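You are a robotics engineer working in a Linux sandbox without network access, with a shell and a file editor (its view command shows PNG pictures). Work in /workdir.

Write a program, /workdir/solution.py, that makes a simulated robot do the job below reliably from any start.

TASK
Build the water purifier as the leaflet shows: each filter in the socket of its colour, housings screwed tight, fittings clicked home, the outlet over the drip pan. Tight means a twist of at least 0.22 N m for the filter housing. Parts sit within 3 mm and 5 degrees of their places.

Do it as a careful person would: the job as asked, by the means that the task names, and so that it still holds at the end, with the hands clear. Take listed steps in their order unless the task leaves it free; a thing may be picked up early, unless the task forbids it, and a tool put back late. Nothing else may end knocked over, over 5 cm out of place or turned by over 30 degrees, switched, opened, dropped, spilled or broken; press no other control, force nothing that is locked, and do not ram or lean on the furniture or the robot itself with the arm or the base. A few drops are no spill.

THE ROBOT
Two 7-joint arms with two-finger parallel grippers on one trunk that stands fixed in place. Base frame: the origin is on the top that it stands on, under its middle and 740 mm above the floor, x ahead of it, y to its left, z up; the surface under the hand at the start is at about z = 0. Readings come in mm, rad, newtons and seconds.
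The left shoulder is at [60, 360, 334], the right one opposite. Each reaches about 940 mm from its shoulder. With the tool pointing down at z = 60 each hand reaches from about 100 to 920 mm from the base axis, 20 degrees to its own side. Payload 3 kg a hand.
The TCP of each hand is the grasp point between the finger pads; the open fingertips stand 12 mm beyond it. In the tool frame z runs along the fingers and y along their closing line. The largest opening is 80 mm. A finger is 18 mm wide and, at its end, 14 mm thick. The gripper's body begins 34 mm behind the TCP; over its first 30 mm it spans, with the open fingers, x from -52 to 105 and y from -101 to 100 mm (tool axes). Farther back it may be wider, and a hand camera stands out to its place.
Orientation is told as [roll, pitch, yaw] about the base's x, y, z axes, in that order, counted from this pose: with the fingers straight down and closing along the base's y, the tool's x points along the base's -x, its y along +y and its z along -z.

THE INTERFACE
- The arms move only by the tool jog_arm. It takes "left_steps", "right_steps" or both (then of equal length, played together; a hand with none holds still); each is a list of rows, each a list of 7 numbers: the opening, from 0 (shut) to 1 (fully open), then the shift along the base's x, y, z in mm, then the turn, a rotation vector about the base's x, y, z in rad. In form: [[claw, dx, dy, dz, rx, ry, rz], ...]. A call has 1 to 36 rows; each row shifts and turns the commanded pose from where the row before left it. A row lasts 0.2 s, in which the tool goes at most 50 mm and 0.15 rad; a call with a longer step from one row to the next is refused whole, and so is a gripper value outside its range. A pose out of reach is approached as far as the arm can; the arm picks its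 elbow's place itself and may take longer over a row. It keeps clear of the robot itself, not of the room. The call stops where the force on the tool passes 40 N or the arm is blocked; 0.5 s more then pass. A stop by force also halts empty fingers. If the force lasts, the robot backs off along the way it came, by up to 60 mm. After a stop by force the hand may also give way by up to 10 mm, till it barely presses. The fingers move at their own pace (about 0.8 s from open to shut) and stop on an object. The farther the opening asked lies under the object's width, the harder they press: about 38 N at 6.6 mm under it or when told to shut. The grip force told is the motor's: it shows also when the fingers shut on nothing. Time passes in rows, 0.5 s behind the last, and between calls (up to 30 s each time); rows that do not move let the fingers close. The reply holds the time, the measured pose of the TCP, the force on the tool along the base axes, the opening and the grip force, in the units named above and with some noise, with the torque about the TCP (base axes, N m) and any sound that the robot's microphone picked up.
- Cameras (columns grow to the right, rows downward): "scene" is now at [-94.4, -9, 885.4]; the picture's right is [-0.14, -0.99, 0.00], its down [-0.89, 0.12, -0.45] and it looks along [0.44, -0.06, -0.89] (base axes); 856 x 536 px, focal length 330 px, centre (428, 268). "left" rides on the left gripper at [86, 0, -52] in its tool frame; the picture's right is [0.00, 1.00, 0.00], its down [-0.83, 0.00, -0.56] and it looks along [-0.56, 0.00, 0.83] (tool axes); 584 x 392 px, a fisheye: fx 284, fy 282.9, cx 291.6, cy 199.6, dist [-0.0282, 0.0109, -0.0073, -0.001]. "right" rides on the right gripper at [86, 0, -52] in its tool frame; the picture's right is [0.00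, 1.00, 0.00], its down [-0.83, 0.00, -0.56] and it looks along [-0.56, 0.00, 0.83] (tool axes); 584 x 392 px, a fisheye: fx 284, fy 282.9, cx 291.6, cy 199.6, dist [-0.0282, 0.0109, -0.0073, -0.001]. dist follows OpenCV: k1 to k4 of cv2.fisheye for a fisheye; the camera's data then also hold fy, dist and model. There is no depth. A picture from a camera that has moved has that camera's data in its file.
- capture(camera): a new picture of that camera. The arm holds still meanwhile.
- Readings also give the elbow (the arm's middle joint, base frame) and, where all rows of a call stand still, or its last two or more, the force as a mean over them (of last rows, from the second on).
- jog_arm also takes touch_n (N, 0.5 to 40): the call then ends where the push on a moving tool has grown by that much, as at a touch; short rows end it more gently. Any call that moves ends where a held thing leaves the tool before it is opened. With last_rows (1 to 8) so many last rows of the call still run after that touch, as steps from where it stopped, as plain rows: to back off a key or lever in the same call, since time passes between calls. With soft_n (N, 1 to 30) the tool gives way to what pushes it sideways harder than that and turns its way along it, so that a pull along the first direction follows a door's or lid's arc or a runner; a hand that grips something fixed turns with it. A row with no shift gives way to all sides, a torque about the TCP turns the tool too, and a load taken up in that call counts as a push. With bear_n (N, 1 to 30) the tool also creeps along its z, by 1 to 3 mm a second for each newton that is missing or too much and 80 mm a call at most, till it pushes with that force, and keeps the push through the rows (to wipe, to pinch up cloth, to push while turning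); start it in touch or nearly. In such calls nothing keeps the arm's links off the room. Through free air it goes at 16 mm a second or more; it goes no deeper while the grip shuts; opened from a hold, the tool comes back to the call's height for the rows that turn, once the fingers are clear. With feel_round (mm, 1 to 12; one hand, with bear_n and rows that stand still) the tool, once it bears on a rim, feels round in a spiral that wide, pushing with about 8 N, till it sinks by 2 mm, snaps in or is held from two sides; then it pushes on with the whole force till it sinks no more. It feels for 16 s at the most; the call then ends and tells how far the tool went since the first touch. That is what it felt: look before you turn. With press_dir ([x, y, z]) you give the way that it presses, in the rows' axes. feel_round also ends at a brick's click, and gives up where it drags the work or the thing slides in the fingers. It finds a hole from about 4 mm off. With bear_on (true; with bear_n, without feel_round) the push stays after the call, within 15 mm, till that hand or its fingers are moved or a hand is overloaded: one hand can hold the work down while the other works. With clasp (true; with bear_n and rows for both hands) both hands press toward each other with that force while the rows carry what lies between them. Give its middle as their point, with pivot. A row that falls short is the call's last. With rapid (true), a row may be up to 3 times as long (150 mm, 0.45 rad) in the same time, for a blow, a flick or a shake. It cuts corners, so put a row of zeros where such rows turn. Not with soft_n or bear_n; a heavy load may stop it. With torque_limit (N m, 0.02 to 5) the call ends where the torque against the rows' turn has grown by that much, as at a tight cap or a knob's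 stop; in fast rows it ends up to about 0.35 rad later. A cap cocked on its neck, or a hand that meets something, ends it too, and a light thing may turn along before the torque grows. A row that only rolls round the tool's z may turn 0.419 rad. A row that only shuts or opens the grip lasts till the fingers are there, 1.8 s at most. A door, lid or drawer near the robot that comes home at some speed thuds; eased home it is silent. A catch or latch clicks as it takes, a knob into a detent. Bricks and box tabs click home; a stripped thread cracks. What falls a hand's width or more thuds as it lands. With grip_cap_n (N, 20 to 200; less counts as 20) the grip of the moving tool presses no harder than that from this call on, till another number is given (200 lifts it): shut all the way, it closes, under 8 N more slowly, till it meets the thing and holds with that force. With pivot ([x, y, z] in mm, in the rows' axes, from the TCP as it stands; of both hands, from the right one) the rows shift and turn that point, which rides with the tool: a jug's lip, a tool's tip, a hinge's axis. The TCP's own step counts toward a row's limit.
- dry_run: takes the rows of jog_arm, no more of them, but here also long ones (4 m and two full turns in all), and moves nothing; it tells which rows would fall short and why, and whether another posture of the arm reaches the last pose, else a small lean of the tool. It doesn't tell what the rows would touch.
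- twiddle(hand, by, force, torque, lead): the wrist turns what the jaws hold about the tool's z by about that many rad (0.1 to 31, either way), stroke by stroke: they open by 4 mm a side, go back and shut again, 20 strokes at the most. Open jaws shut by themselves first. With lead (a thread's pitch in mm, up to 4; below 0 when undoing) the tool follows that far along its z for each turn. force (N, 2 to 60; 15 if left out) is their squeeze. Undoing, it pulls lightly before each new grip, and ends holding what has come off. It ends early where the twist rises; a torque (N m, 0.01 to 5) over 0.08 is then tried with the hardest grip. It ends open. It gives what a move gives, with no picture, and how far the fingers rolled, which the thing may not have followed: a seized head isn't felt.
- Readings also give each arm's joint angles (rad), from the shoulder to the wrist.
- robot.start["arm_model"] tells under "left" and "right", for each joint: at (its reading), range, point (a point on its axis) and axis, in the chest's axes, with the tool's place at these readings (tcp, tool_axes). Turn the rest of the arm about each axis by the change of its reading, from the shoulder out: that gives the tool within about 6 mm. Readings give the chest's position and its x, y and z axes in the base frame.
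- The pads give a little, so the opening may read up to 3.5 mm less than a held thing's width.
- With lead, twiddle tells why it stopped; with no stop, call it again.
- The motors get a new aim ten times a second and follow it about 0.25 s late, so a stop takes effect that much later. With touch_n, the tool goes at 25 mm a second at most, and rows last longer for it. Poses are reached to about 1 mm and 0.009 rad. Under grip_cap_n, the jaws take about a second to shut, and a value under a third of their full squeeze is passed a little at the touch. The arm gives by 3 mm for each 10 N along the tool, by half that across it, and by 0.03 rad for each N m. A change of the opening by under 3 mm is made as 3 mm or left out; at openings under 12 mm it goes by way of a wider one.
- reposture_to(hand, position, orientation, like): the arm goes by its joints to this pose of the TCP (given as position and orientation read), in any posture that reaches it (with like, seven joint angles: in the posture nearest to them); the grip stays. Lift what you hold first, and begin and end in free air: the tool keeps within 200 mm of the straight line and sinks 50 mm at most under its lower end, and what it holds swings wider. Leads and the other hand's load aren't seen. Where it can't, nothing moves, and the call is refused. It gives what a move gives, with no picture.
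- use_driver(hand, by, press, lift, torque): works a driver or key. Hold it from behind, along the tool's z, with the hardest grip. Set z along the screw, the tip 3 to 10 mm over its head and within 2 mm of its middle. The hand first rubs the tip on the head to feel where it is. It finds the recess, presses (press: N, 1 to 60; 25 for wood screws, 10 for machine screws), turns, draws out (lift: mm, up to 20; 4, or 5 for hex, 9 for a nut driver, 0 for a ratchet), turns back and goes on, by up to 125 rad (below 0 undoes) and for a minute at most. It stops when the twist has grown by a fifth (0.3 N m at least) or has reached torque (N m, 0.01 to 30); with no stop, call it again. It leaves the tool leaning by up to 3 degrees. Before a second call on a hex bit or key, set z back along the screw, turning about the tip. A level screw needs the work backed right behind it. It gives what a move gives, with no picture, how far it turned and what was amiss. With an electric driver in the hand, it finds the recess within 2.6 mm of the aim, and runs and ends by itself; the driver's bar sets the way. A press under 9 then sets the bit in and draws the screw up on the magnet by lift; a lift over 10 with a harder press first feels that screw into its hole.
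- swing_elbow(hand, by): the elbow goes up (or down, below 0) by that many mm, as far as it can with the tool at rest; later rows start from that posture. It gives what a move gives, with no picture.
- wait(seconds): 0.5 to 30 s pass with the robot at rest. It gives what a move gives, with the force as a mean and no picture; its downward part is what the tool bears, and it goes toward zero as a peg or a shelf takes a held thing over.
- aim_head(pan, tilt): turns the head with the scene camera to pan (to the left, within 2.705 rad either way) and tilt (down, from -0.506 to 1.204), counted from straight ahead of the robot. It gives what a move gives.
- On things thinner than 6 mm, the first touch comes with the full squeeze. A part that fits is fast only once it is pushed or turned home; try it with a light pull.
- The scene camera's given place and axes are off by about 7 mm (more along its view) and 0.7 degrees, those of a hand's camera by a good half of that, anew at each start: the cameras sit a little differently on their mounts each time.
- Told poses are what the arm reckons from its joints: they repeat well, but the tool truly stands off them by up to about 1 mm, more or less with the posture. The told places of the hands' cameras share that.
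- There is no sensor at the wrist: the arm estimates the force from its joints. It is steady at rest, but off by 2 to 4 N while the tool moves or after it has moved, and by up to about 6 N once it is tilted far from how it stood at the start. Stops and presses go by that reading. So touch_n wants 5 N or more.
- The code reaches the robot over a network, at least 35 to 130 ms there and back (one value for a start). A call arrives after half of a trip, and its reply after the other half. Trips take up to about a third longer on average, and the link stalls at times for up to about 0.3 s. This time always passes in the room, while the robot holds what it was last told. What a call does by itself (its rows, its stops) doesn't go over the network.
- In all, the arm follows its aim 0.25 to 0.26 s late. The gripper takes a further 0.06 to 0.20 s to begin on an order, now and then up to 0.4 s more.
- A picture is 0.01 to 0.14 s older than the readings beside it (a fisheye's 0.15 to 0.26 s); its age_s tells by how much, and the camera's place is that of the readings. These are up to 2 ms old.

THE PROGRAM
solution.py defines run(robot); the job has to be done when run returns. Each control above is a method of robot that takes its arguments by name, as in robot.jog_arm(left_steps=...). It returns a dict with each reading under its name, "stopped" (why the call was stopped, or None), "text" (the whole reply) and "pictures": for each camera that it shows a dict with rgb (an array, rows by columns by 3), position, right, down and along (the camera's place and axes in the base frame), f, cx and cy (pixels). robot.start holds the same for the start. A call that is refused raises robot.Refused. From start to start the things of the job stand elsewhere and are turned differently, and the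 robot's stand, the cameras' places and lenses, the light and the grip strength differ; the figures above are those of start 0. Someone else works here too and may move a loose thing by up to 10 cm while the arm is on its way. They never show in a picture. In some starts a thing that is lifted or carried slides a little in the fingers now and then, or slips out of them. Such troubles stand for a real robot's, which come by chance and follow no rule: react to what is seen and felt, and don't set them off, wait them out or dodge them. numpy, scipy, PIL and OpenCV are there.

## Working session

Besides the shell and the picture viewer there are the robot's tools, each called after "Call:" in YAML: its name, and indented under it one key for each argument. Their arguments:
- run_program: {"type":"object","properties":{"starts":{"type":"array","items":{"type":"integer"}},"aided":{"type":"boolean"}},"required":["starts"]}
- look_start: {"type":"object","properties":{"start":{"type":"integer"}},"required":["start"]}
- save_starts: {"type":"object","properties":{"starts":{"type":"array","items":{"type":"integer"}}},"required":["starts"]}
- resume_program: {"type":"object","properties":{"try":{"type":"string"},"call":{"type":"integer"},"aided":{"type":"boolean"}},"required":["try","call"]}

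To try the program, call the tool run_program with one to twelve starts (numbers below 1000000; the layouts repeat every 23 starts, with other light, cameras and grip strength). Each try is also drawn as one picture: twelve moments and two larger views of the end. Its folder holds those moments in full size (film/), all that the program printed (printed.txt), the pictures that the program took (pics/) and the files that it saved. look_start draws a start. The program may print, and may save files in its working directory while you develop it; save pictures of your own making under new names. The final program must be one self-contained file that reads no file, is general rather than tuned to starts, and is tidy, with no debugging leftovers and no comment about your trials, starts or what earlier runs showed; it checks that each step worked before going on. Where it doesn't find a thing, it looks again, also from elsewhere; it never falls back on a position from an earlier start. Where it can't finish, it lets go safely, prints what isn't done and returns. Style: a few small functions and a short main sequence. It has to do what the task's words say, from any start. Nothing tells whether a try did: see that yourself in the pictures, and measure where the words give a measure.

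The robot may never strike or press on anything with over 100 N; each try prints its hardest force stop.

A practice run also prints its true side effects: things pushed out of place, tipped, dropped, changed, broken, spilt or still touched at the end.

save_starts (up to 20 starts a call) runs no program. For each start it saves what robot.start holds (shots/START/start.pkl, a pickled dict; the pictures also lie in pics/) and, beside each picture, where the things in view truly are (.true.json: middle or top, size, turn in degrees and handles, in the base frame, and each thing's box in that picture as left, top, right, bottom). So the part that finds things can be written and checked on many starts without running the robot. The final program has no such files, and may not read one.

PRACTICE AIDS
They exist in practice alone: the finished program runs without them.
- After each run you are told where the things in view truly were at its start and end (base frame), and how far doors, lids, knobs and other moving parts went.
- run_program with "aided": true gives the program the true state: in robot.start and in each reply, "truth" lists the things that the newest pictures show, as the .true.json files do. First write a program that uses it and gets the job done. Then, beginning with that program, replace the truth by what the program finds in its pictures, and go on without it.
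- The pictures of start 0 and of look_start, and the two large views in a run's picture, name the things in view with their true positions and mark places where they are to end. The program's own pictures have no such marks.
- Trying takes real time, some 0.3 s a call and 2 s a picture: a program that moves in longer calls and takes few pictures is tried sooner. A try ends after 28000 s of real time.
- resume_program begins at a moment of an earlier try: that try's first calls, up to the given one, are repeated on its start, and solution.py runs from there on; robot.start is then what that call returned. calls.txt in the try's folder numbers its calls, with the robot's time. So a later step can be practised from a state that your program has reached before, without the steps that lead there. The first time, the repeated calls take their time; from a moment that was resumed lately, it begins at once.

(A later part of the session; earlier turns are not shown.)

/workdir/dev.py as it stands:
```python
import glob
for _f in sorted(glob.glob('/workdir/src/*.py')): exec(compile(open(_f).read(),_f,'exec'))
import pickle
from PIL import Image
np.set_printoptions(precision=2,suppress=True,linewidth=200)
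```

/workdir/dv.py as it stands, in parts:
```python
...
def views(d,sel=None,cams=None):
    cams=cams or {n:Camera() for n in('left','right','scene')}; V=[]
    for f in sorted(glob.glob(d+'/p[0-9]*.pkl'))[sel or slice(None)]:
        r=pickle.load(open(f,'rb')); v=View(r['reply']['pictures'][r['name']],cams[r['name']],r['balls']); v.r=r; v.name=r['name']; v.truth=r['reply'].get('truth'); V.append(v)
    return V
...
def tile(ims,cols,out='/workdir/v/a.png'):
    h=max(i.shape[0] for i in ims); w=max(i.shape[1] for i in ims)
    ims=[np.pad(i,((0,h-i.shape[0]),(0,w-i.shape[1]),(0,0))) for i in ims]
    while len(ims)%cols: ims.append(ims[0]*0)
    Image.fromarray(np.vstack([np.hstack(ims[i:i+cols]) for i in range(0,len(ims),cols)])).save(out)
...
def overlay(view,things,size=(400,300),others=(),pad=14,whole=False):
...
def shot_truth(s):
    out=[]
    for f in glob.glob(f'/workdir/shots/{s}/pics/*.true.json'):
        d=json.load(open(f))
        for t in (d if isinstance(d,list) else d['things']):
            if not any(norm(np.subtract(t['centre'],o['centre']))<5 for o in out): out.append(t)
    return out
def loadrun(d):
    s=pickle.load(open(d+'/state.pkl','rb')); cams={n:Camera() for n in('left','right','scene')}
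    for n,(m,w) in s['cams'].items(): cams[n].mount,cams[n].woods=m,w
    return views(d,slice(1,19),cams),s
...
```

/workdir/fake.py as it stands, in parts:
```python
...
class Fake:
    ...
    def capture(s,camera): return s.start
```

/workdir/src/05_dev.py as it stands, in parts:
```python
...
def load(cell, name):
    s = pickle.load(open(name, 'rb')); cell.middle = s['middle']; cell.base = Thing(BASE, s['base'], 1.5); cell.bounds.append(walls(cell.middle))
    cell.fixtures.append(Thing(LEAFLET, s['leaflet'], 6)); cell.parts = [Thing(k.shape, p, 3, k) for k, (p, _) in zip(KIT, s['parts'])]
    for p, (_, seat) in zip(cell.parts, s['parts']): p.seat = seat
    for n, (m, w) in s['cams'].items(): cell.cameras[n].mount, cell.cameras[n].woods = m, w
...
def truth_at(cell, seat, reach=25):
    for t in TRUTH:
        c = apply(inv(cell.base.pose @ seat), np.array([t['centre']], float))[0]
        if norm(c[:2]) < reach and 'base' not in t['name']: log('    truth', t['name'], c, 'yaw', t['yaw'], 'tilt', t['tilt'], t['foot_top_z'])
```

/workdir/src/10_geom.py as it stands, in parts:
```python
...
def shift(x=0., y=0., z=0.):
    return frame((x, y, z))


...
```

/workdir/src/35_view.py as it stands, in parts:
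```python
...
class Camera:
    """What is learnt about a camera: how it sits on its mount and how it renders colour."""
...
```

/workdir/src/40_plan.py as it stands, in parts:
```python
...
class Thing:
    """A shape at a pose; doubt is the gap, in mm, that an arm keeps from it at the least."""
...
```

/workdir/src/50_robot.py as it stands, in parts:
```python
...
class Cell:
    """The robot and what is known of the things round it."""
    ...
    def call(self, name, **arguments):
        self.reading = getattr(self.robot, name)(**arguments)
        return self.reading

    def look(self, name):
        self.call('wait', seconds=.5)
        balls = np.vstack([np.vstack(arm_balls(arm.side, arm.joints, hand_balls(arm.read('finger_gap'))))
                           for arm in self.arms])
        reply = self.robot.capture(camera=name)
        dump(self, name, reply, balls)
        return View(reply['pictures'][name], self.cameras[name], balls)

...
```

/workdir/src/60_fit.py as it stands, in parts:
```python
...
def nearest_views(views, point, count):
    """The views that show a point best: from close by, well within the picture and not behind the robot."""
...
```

```bash
cd /workdir && cut -c1-190 runs/021_start2/log.txt
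```

```text
  plan gasket direct 0.7 best 0.7
  tilt 15 True
  take gasket left support 0.87 [-0.    0.02  0.08] err [ 0.2 -0.   0.1]
  gap 3.3 17.7 [ 0.38  0.13 -0.79  0.05 -0.25 -0.16]
  held support 0.65 [-1.17  0.   -1.13  0.09 -2.53  1.07] fit err [ 1.  -0.3  0.2] pick err [-0.3  0.6 -0.7]
  base support 0.71 [-0.21  0.07  0.36]
    above t104 [-0.29 -0.34  5.99  0.13  0.07 -0.06] F [ 0.3  0.6 -0.1] M [ 0.01 -0.06  0.1 ] gap 3.3 None []
    touch t106 [-0.09 -0.03 -3.18 -0.37 -0.11 -0.16] F [-0.7  1.3  1.4] M [-0.14 -0.03  0.06] gap 3.3 stopped in row 6 (left hand): the force on the tool changed by as much as was asked; the
    truth gasket [-0.55 -0.62  4.09] yaw 25.0 tilt 0 [40.0, 48.0]
  plan carbon filter direct 1.3 best 1.3
  tilt -20 True
refused 1 it found no way there; nothing moved [ 0.32 -0.32  0.09  2.15  0.02  1.11  0.13] [ 0.  -0.9  0.   2.1  0.   1.3  0. ]
  take carbon filter right support 0.80 [ 0.72 -0.5   0.05] err [ 0.8 -1.4  0.1]
  gap 34.2 28.5 [ 0.27 -0.38  0.57  0.08  0.   -0.09]
  held support 0.81 [-0.23 -0.05  0.53 -0.05 -0.06  0.68] fit err [-0.1 -0.9 -0.7] pick err [ 0.4 -0.9 -0.3]
  base support 0.76 [ 0.45 -0.96 -0.14]
    above t136 [-0.09  0.33 26.06  0.17 -0.02  0.04] F [0.4 0.8 0.6] M [-0.23 -0.17  0.11] gap 34.2 None []
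    touch t139 [ 0.32 -0.83  0.46 -0.31 -0.13  0.09] F [ 0.1 -0.1  1.6] M [-0.23 -0.02 -0.06] gap 34.2 stopped in row 15 (right hand): the force on the tool changed by as much as was asked; 
    bear10 t141 [ 0.28 -0.9   0.46 -0.21 -0.13  0.02] F [-2.3 -1.2  9.8] M [-0.32  0.03 -0.06] gap 34.2 None []
    bear20 t142 [ 0.11 -1.12  0.56 -0.15 -0.24  0.04] F [-5.7 -3.6 20.7] M [-0.37  0.16 -0.07] gap 34.2 None []
    truth gasket [-0.55 -0.62  4.09] yaw 25.0 tilt 0 [40.0, 48.0]
    truth carbon filter [-0.52 -0.6  48.09] yaw 136.0 tilt 0 [40.0, 136.0]
  plan housing direct 1.9 best 1.9
  tilt -40 True
refused 1 it found no way there; nothing moved [ 0.2  -0.41  0.15  2.23  0.17  1.12 -1.2 ] [ 0.  -0.9  0.   2.1  0.   1.3  0. ]
  take housing left support 0.73 [-1.66 -0.77  0.07] err [-0.  -1.2 -1. ]
  gap 57.0 28.9 [ 0.1   0.17  0.13  0.04  0.06 -0.  ]
  held support 0.50 [-0.74 -0.1   1.85  0.    2.18  0.05] fit err [-1.   0.5 -0.6] pick err [-0.7  0.4  0.3]
  base support 0.80 [-1.37  1.13  0.48]
    over t177 [ 0.78 -0.7  19.48 -0.31 -0.18  0.  ] F [-0.5  0.1  0.6] M [-0.12 -0.31  0.26] gap 57.0 None []
    touch t179 [-0.4   0.12 10.47 -0.22 -0.06  0.08] F [-0.3 -0.1  0.8] M [-0.05 -0.25  0.21] gap 57.0 stopped in row 7 (left hand): the force on the tool changed by as much as was asked; th
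    bear t181 [-0.3   0.12 10.47 -0.22 -0.06 -0.04] F [ 0.3 -1.7  8.5] M [ 0.06 -0.18  0.18] gap 57.0 None []
    truth gasket [-0.55 -0.62  4.09] yaw 25.0 tilt 0 [40.0, 48.0]
    truth carbon filter [-0.52 -0.6  48.09] yaw 136.0 tilt 0 [40.0, 136.0]
    truth filter housing [-0.51 -0.6  69.09] yaw -16.0 tilt 0 [58.0, 159.0]
[0.2 0.2 0.3 0.3 1.5 1.4 1.5 1.4 0.7 0.7 0.6 0.5 0.4 0.3 0.3 0.3 0.3 0.2 0.2 0.2 0.2 0.2 0.2 0.2] [ 0.5   0.17  0.38  2.4  -0.11  0.58 -0.6 ]
resume here 194.4
    turn t198 [ -0.14   0.02  10.17  -0.03   0.04 146.64] F [0.3 2.5 9.3] M [0.04 0.06 0.08] gap 57.3 None []
    turn t201 [ -0.19   0.27   9.68  -0.06  -0.12 112.49] F [ 0.4 -0.3  7.3] M [0.12 0.04 0.11] gap 57.3 None []
    turn t203 [-0.3   0.35  9.28 -0.1  -0.11 78.04] F [-0.6 -1.   8.1] M [ 0.22 -0.12  0.18] gap 57.0 None []
    turn t205 [-0.37  0.64  9.17 -0.02 -0.06 43.78] F [0.1 0.4 8.1] M [ 0.11 -0.07  0.02] gap 57.0 None []
    turn t213 [ -0.19   0.22   4.97  -0.18   0.08 146.98] F [-3.4  2.4  8. ] M [ 0.04 -0.13  0.14] gap 57.3 None []
    turn t215 [ -0.25   0.38   4.58  -0.11  -0.09 112.38] F [ 1.2 -1.5  7.5] M [ 0.17 -0.01  0.07] gap 57.3 None []
    turn t217 [-0.31  0.06  4.08 -0.14 -0.07 78.16] F [ 2.2 -1.2  7.4] M [ 0.05 -0.02  0.11] gap 57.3 None []
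    turn t219 [-0.47  0.34  3.67 -0.02 -0.06 43.55] F [ 1.3 -1.1  7. ] M [0.12 0.02 0.04] gap 57.3 None []
    turn t226 [  0.08   0.09  -0.42  -0.29  -0.28 146.58] F [-2.4  2.1  8.6] M [ 0.04 -0.08  0.12] gap 57.6 None []
    turn t228 [ -0.09  -0.15  -0.72  -0.26  -0.07 112.49] F [1.8 1.8 7.9] M [0.17 0.41 0.04] gap 57.6 None []
    turn t230 [-0.17  0.03 -1.02 -0.31 -0.08 91.4 ] F [-0.4  0.5  0.4] M [ 0.05 -0.05  0.03] gap 57.6 stopped in row 5 (left hand): the torque grew by the amount asked; the commanded pose is
    truth gasket [-0.55 -0.62  4.09] yaw 25.0 tilt 0 [40.0, 48.0]
    truth carbon filter [-0.52 -0.6  48.09] yaw 136.0 tilt 0 [40.0, 136.0]
    truth filter housing [-0.51 -0.6  65.09] yaw -19.0 tilt 0 [54.0, 155.0]
```

```bash
cd /workdir && cp solution.py old/exp_fit2.py; grep -n '194.4' runs/021_start2/calls.txt; cat > solution.py <<'EOF'
import sys; sys.path.insert(0,'/workdir')
from dev import *
def run(robot):
    cell=Cell(robot); load(cell,'/workdir/runs/021_start2/state.pkl'); goal,tool,side=pickle.load(open('/workdir/runs/021_start2/h.pkl','rb'))
    arm=[a for a in cell.arms if a.side==side][0]; arm.held=inv(arm.tool)@goal@shift(z=10)
    for tq in (.3,.3,.45,.7,1.1,1.6):
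        cell.call('twiddle',hand=side,by=10,force=30,torque=tq,lead=4); say(arm,'tw%.2f'%tq,goal); log(arm.joints)
        cell.look('right'); TRUTH[:]=robot.capture(camera='scene')['truth']; truth_at(cell,SEATS[1])
EOF
```

```text
145:145 194.4 s wait
```

Call:
resume_program:
  try: "021_start2"
  call: 145
  aided: true

```text
start 2: the program ran to its end; ended at 371 s after 24 calls; force stops 1, the hardest at 40 N; side effects: purifier housing3 is still touched; picture: runs/022_start2/film.png
truly, at the start (base frame, mm): purifier base middle [323.0, -71.0, 31.0], turned -91.0 degrees; gasket middle [341.0, 480.0, 4.0], turned -148.0 degrees; sediment filter middle [421.0, -536.0, 48.0], turned 79.0 degrees; gasket middle [490.0, -56.0, 4.0], turned 24.0 degrees; carbon filter middle [237.0, 344.0, 48.0], turned 117.0 degrees; gasket middle [290.0, 191.0, 4.0], turned 37.0 degrees; membrane filter middle [296.0, 292.0, 48.0], turned 82.0 degrees; gasket middle [495.0, -445.0, 4.0], turned -44.0 degrees; mineral filter middle [397.0, -302.0, 48.0], turned 103.0 degrees; drip pan middle [479.0, -220.0, 9.0], turned -87.0 degrees; drip grid middle [495.0, 133.0, 10.0], turned -20.0 degrees; filter housing middle [165.0, 189.0, 29.0], turned -6.0 degrees; filter housing middle [246.0, -383.0, 29.0], turned 110.0 degrees; filter housing middle [477.0, 289.0, 29.0], turned 132.0 degrees; filter housing middle [249.0, -514.0, 29.0], turned -157.0 degrees; pressure gauge middle [338.0, -393.0, 13.0], turned -54.0 degrees
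truly, at the end (base frame, mm): purifier base middle [321.0, -90.0, 31.0], turned -95.0 degrees; gasket middle [341.0, 480.0, 4.0], turned -148.0 degrees; sediment filter middle [421.0, -536.0, 48.0], turned 79.0 degrees; gasket middle [377.0, -50.0, 44.0], turned 19.0 degrees; carbon filter middle [377.0, -50.0, 88.0], turned 132.0 degrees; gasket middle [290.0, 191.0, 4.0], turned 37.0 degrees; membrane filter middle [296.0, 292.0, 48.0], turned 82.0 degrees; gasket middle [495.0, -445.0, 4.0], turned -44.0 degrees; mineral filter middle [396.0, -305.0, 48.0], turned 101.0 degrees; drip pan middle [479.0, -220.0, 9.0], turned -87.0 degrees; drip grid middle [495.0, 133.0, 10.0], turned -20.0 degrees; filter housing middle [165.0, 189.0, 29.0], turned -6.0 degrees; filter housing middle [246.0, -383.0, 29.0], turned 110.0 degrees; filter housing middle [377.0, -50.0, 98.0], turned 149.0 degrees; filter housing middle [249.0, -514.0, 29.0], turned -157.0 degrees; pressure gauge middle [338.0, -393.0, 13.0], turned -54.0 degrees
```

```bash
cd /workdir && grep -v 'gasket\|carbon' runs/022_start2/log.txt | cut -c1-520; cat tmp/a.txt | cut -c1-30
```

```text
    tw0.30 t235 [ -0.8    1.34   4.71  -0.19   0.76 -33.29] F [-0.4 -0.2  1.3] M [-0.03 -0.07  0.11] gap 72.0 None ['fingers rolled: 10.001', 'strokes: 5']
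[ 0.27  0.2   0.6   2.41 -0.23  0.56 -1.09]
    truth filter housing [-1.51 -0.62 62.09] yaw 132.0 tilt 0 [52.0, 153.0]
    tw0.30 t264 [  -2.06    1.05    1.61   -0.93    1.14 -131.73] F [ 0.1  0.1 -1. ] M [ 0.04 -0.09 -0.05] gap 72.3 the twist at the wrist rose to the torque asked for ['fingers rolled: 5.079', 'strokes: 4']
[-0.07  0.3   0.93  2.4  -0.44  0.59 -2.67]
    truth filter housing [-1.51 -0.62 58.09] yaw 158.0 tilt 0 [48.0, 149.0]
    tw0.45 t278 [  -1.64    1.22    1.51   -0.86    1.48 -147.02] F [ 0.6  0.1 -0.1] M [ 0.04  0.   -0.06] gap 72.3 the twist at the wrist rose to the torque asked for ['fingers rolled: 0.262', 'strokes: 2']
[-0.13  0.32  0.98  2.4  -0.48  0.59 -2.91]
    truth filter housing [-1.51 -0.62 58.09] yaw 157.0 tilt 0 [48.0, 149.0]
    tw0.70 t303 [  0.31   1.15   2.21   0.44  -0.24 -16.39] F [ 0.6 -0.3  0. ] M [-0.04 -0.01 -0.05] gap 71.1 the twist at the wrist rose to the torque asked for ['fingers rolled: 0.873', 'strokes: 3']
[ 0.25  0.21  0.62  2.41 -0.22  0.56 -0.81]
    truth filter housing [-1.51 -0.62 58.09] yaw 157.0 tilt 0 [48.0, 149.0]
    tw1.10 t319 [  0.34  -0.52   2.3   -0.19  -0.4  -61.59] F [ 0.9  0.5 -0.6] M [-0.05  0.03  0.07] gap 72.0 the twist at the wrist rose to the torque asked for ['fingers rolled: 0.768', 'strokes: 2']
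[ 0.13  0.24  0.73  2.4  -0.28  0.59 -1.56]
    truth filter housing [-1.51 -0.62 58.09] yaw 157.0 tilt 0 [48.0, 149.0]
    tw1.60 t370 [   1.26   -6.23   20.21    0.44   -0.6  -130.47] F [1.5 0.1 0.7] M [-0.06  0.08  0.04] gap 79.8 the force on the tool passed its limit at 40 N (the readings are from after the stop); the commanded pose is now the measured one ['stops so far: 1, the hardest at 40 N', 'fingers rolled: 4.695', 'strokes: 5']
[-0.15  0.24  1.01  2.4  -0.33  0.65 -2.73]
    truth filter housing [22.45  1.74 58.07] yaw 149.0 tilt 0 [48.0, 149.0]
0 22s 20 err 2.5 | weakest mem
4 21s 20 err 2.2 | weakest car
17 23s 20 err 2.0 | weakest ho
9 25s 20 err 2.9 | weakest hou
22 22s 20 err 3.1 | weakest ho
10 21s 20 err 4.2 | weakest dr
19 22s 20 err 2.1 | weakest ho
```

```bash
cd /workdir
cat > t18.py <<'EOF'
from dv import *
from scipy.optimize import least_squares
for s in range(26):
    for t in shot_truth(s):
        if 'outlet' in t['name']: print(s,t)
s=pickle.load(open('runs/017_start2/state.pkl','rb')); cams={n:Camera() for n in('left','right','scene')}
for n,(m,w) in s['cams'].items(): cams[n].mount,cams[n].woods=m,w
V=views('runs/020_start2',slice(12,15),cams); V0,_=loadrun('runs/017_start2')
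o=Thing(OUTLET.shape,s['parts'][-1][0],0,OUTLET); seat=Thing(OUTLET.shape,s['base']@OUTLET_SEAT,0,OUTLET)
N=nearest_views(V0,o.middle,2)
tile([overlay(V[0],[o],(600,450)),overlay(V[2],[seat],(600,450))]+[overlay(v,[o],(600,450)) for v in N],2)
EOF
python t18.py | cut -c1-250 | head -5
```

```text
(no output)
```

View /workdir/v/a.png

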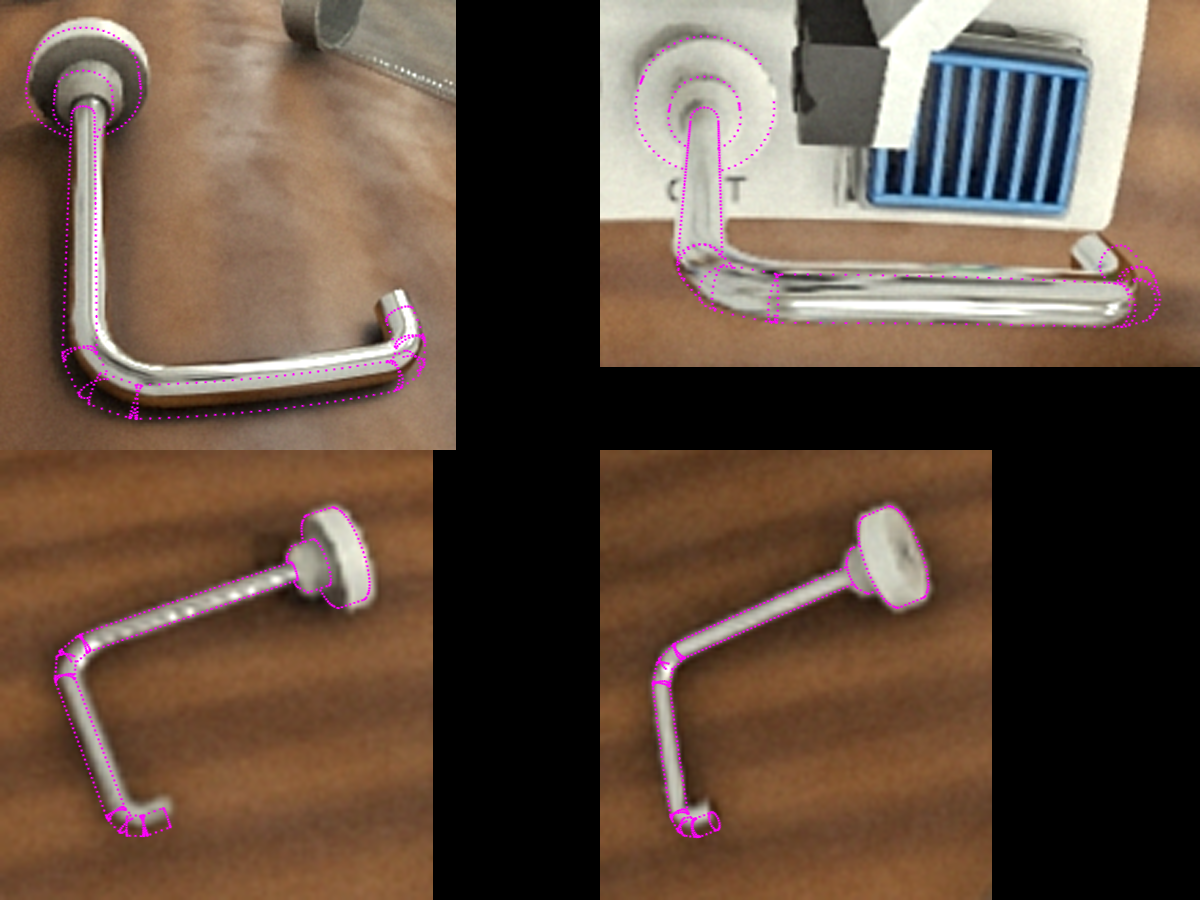

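```bash
cd /workdir && ls && wc -l src/*.py && cat dev.py && cat src/00_head.py src/05_dev.py src/10_geom.py
```

```text
__pycache__
dev.py
dv.py
fake.py
kin.py
mont.py
old
ortho.py
pics
pk.py
runs
shots
solution.py
src
start0
t1.py
t10.py
t11.py
t12.py
t13.py
t14.py
t15.py
t16.py
t17.py
t18.py
t2.py
t3.py
t4.py
t5.py
t6.py
t7.py
t8.py
t9.py
tmp
v
xlib.py
   11 src/00_head.py
   32 src/05_dev.py
  116 src/10_geom.py
  110 src/20_arm.py
   98 src/30_kit.py
  100 src/35_view.py
  113 src/40_plan.py
  123 src/50_robot.py
  206 src/60_fit.py
  114 src/70_survey.py
   66 src/80_choose.py
   61 src/85_handle.py
 1150 total
import glob
for _f in sorted(glob.glob('/workdir/src/*.py')): exec(compile(open(_f).read(),_f,'exec'))
import pickle
from PIL import Image
np.set_printoptions(precision=2,suppress=True,linewidth=200)
import itertools

import cv2
import numpy as np
from numpy.linalg import inv, norm
from scipy.spatial.distance import cdist
from scipy.spatial.transform import Rotation


class Trouble(Exception):
    """A step did not go as planned."""
import pickle
COUNT = [0]
import os
def log(*a, **k): print(*a, **k, flush=True, **({'file': open('log.txt', 'a')} if '/runs/' in os.getcwd() else {}))
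def dump(cell, name, reply, balls):
    COUNT[0] += 1
    pickle.dump(dict(name=name, reply=reply, balls=balls, reading=cell.reading), open(f'p{COUNT[0]:03d}.pkl', 'wb'))
OFFERS = []
def p6(T): return np.r_[T[:3, 3], np.degrees(rotvec(T))]
def save(cell, name='state.pkl'):
    pickle.dump(dict(middle=cell.middle, base=cell.base.pose, leaflet=cell.fixtures[-1].pose, parts=[(p.pose, p.seat) for p in cell.parts],
                     cams={n: (c.mount, c.woods) for n, c in cell.cameras.items()}), open(name, 'wb'))
def load(cell, name):
    s = pickle.load(open(name, 'rb')); cell.middle = s['middle']; cell.base = Thing(BASE, s['base'], 1.5); cell.bounds.append(walls(cell.middle))
    cell.fixtures.append(Thing(LEAFLET, s['leaflet'], 6)); cell.parts = [Thing(k.shape, p, 3, k) for k, (p, _) in zip(KIT, s['parts'])]
    for p, (_, seat) in zip(cell.parts, s['parts']): p.seat = seat
    for n, (m, w) in s['cams'].items(): cell.cameras[n].mount, cell.cameras[n].woods = m, w
TRUTH = []
def off(cell, part):
    """estimate minus truth, where the truth is told"""
    T = [t for t in TRUTH if norm(t['centre'] - part.middle) < 30]
    return 'err ' + str((part.middle - min(T, key=lambda t: norm(t['centre'] - part.middle))['centre']).round(1)) if T else ''
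_dump = dump
def dump(cell, name, reply, balls):
    _dump(cell, name, reply, balls); TRUTH[:] = reply.get('truth') or []
def say(arm, tag, ref=None):
    r = arm.cell.reading; lines = [l for l in r['text'].split('\n') if not l.startswith(('left', 'right', 'time', 'chest', 'head ', 'stopped'))]
    log('   ', tag, 't%.0f' % r['time'], p6(inv(ref) @ arm.tool @ arm.held) if ref is not None else '', 'F', arm.read('force'), 'M', arm.read('moment'), 'gap', arm.read('finger_gap'), r['stopped'], lines)
def truth_at(cell, seat, reach=25):
    for t in TRUTH:
        c = apply(inv(cell.base.pose @ seat), np.array([t['centre']], float))[0]
        if norm(c[:2]) < reach and 'base' not in t['name']: log('    truth', t['name'], c, 'yaw', t['yaw'], 'tilt', t['tilt'], t['foot_top_z'])
# ---------------------------------------------------------------- frames

def rot(axis, angle):
    """Rotation matrices about x, y or z (0, 1, 2), for one angle or an array of them."""
    angle = np.asarray(angle, float)
    R = np.zeros(angle.shape + (3, 3))
    j, k = (axis + 1) % 3, (axis + 2) % 3
    R[..., axis, axis] = 1
    R[..., j, j] = R[..., k, k] = np.cos(angle)
    R[..., k, j], R[..., j, k] = np.sin(angle), -np.sin(angle)
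    return R


def frame(p=(0, 0, 0), R=np.eye(3)):
    p, R = np.asarray(p, float), np.asarray(R, float)
    T = np.zeros(np.broadcast_shapes(p.shape[:-1], R.shape[:-2]) + (4, 4))
    T[..., :3, :3], T[..., :3, 3], T[..., 3, 3] = R, p, 1
    return T


def shift(x=0., y=0., z=0.):
    return frame((x, y, z))


def turn(axis, angle):
    return frame(R=rot(axis, angle))


def nudge(v):
    """The frame of a shift and a rotation vector, six numbers."""
    return frame(v[:3], cv2.Rodrigues(np.array(v[3:6], float))[0])


def rotvec(R):
    return Rotation.from_matrix(R[..., :3, :3]).as_rotvec()


def apply(T, points):
    return points @ np.swapaxes(T[..., :3, :3], -1, -2) + T[..., None, :3, 3]


def unit(v):
    return v / (norm(v, axis=-1, keepdims=True) + 1e-12)


# ---------------------------------------------------------------- shapes

class Solid:
    """A box or a turned body: its distance field, and samples of its edges.

    An edge sample is a row of point, tangent, the normals of the two faces, and a flag for a sharp crease."""

    def __init__(self, colour, at, half, bore, edges, profile=None):
        self.colour, self.at, self.half, self.bore, self.profile = colour, at, np.array(half, float), bore, profile
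        self.inverse = inv(at)
        self.edges = np.hstack([apply(at, edges[:, :3])]
                               + [edges[:, k:k + 3] @ at[:3, :3].T for k in (3, 6, 9)] + [edges[:, 12:]])

    def distance(self, points):
        p = apply(self.inverse, points)
        d = np.abs(p) - self.half
        if self.profile is not None:
            r = np.hypot(p[..., 0], p[..., 1])
            outer = r - np.interp(p[..., 2], self.profile[:, 1], self.profile[:, 0])
            d = np.stack([np.maximum(outer, self.bore - r) if self.bore else outer, d[..., 2]], -1)
        return norm(np.maximum(d, 0), axis=-1) + np.minimum(d.max(-1), 0)


def line_samples(a, b, n1, n2, sharp, step):
    count = max(1, round(norm(b - a) / step))
    points = a + np.outer((np.arange(count) + .5) / count, b - a)
    return np.hstack([points, np.tile([*unit(b - a), *n1, *n2, sharp], (count, 1))])


def box(colour, low, high, at=np.eye(4), step=2.):
    half, axes, edges = np.subtract(high, low) / 2, np.eye(3), []
    for i, s, t in itertools.product(range(3), (-1, 1), (-1, 1)):
        n1, n2 = s * axes[i - 1], t * axes[i - 2]
        middle, along = (n1 + n2) * half, axes[i] * half
        edges.append(line_samples(middle - along, middle + along, n1, n2, 1, step))
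    return Solid(colour, at @ frame(np.add(low, high) / 2), half, 0, np.vstack(edges))


def lathe(colour, profile, at=np.eye(4), bore=0., step=2.):
    """A body turned about z from its outline: (radius, z) pairs from bottom to top."""
    profile = np.array(profile, float)
    middle = (profile[0, 1] + profile[-1, 1]) / 2
    profile[:, 1] -= middle
    loop = np.array([(r, 0, z) for r, z in [(bore, profile[0, 1]), *profile, (bore, profile[-1, 1])]])
    normals = np.cross([0, 1, 0], unit(np.roll(loop, -1, 0) - loop))
    facets = max(24, 2 * round(np.pi * profile[:, 0].max() / step))
    half_facet, edges = rot(2, np.pi / facets), []
    for i, (corner, n, before) in enumerate(zip(loop, normals, np.roll(normals, 1, 0))):
        if corner[0] > 0:
            edges.append([[*corner, 0, 1, 0, *before, *n, before @ n < .5]])
            if 0 < i < len(profile) and abs(n[2]) < .9:
                edges.append(line_samples(corner, loop[i + 1], half_facet @ n, n @ half_facet, 0, step))
    edges = np.vstack(edges)
    round_about = [np.hstack([(edges[:, :12].reshape(-1, 4, 3) @ R.T).reshape(-1, 12), edges[:, 12:]])
                   for R in rot(2, np.arange(facets) * 2 * np.pi / facets)]
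    radius = profile[:, 0].max()
    half = (radius, radius, profile[-1, 1])
    return Solid(colour, at @ shift(z=middle), half, bore, np.vstack(round_about), profile)


def rod(colour, a, b, radius):
    along = np.subtract(b, a)
    R = Rotation.align_vectors([along], [[0, 0, 1]])[0].as_matrix()
    return lathe(colour, [(radius, 0), (radius, norm(along))], frame(a, R))


def distance(shape, pose, points):
    """From the points to the nearest solid of a shape (a list of solids) that stands at pose."""
    local = apply(inv(pose), points)
    return np.min([solid.distance(local) for solid in shape], axis=0)
```

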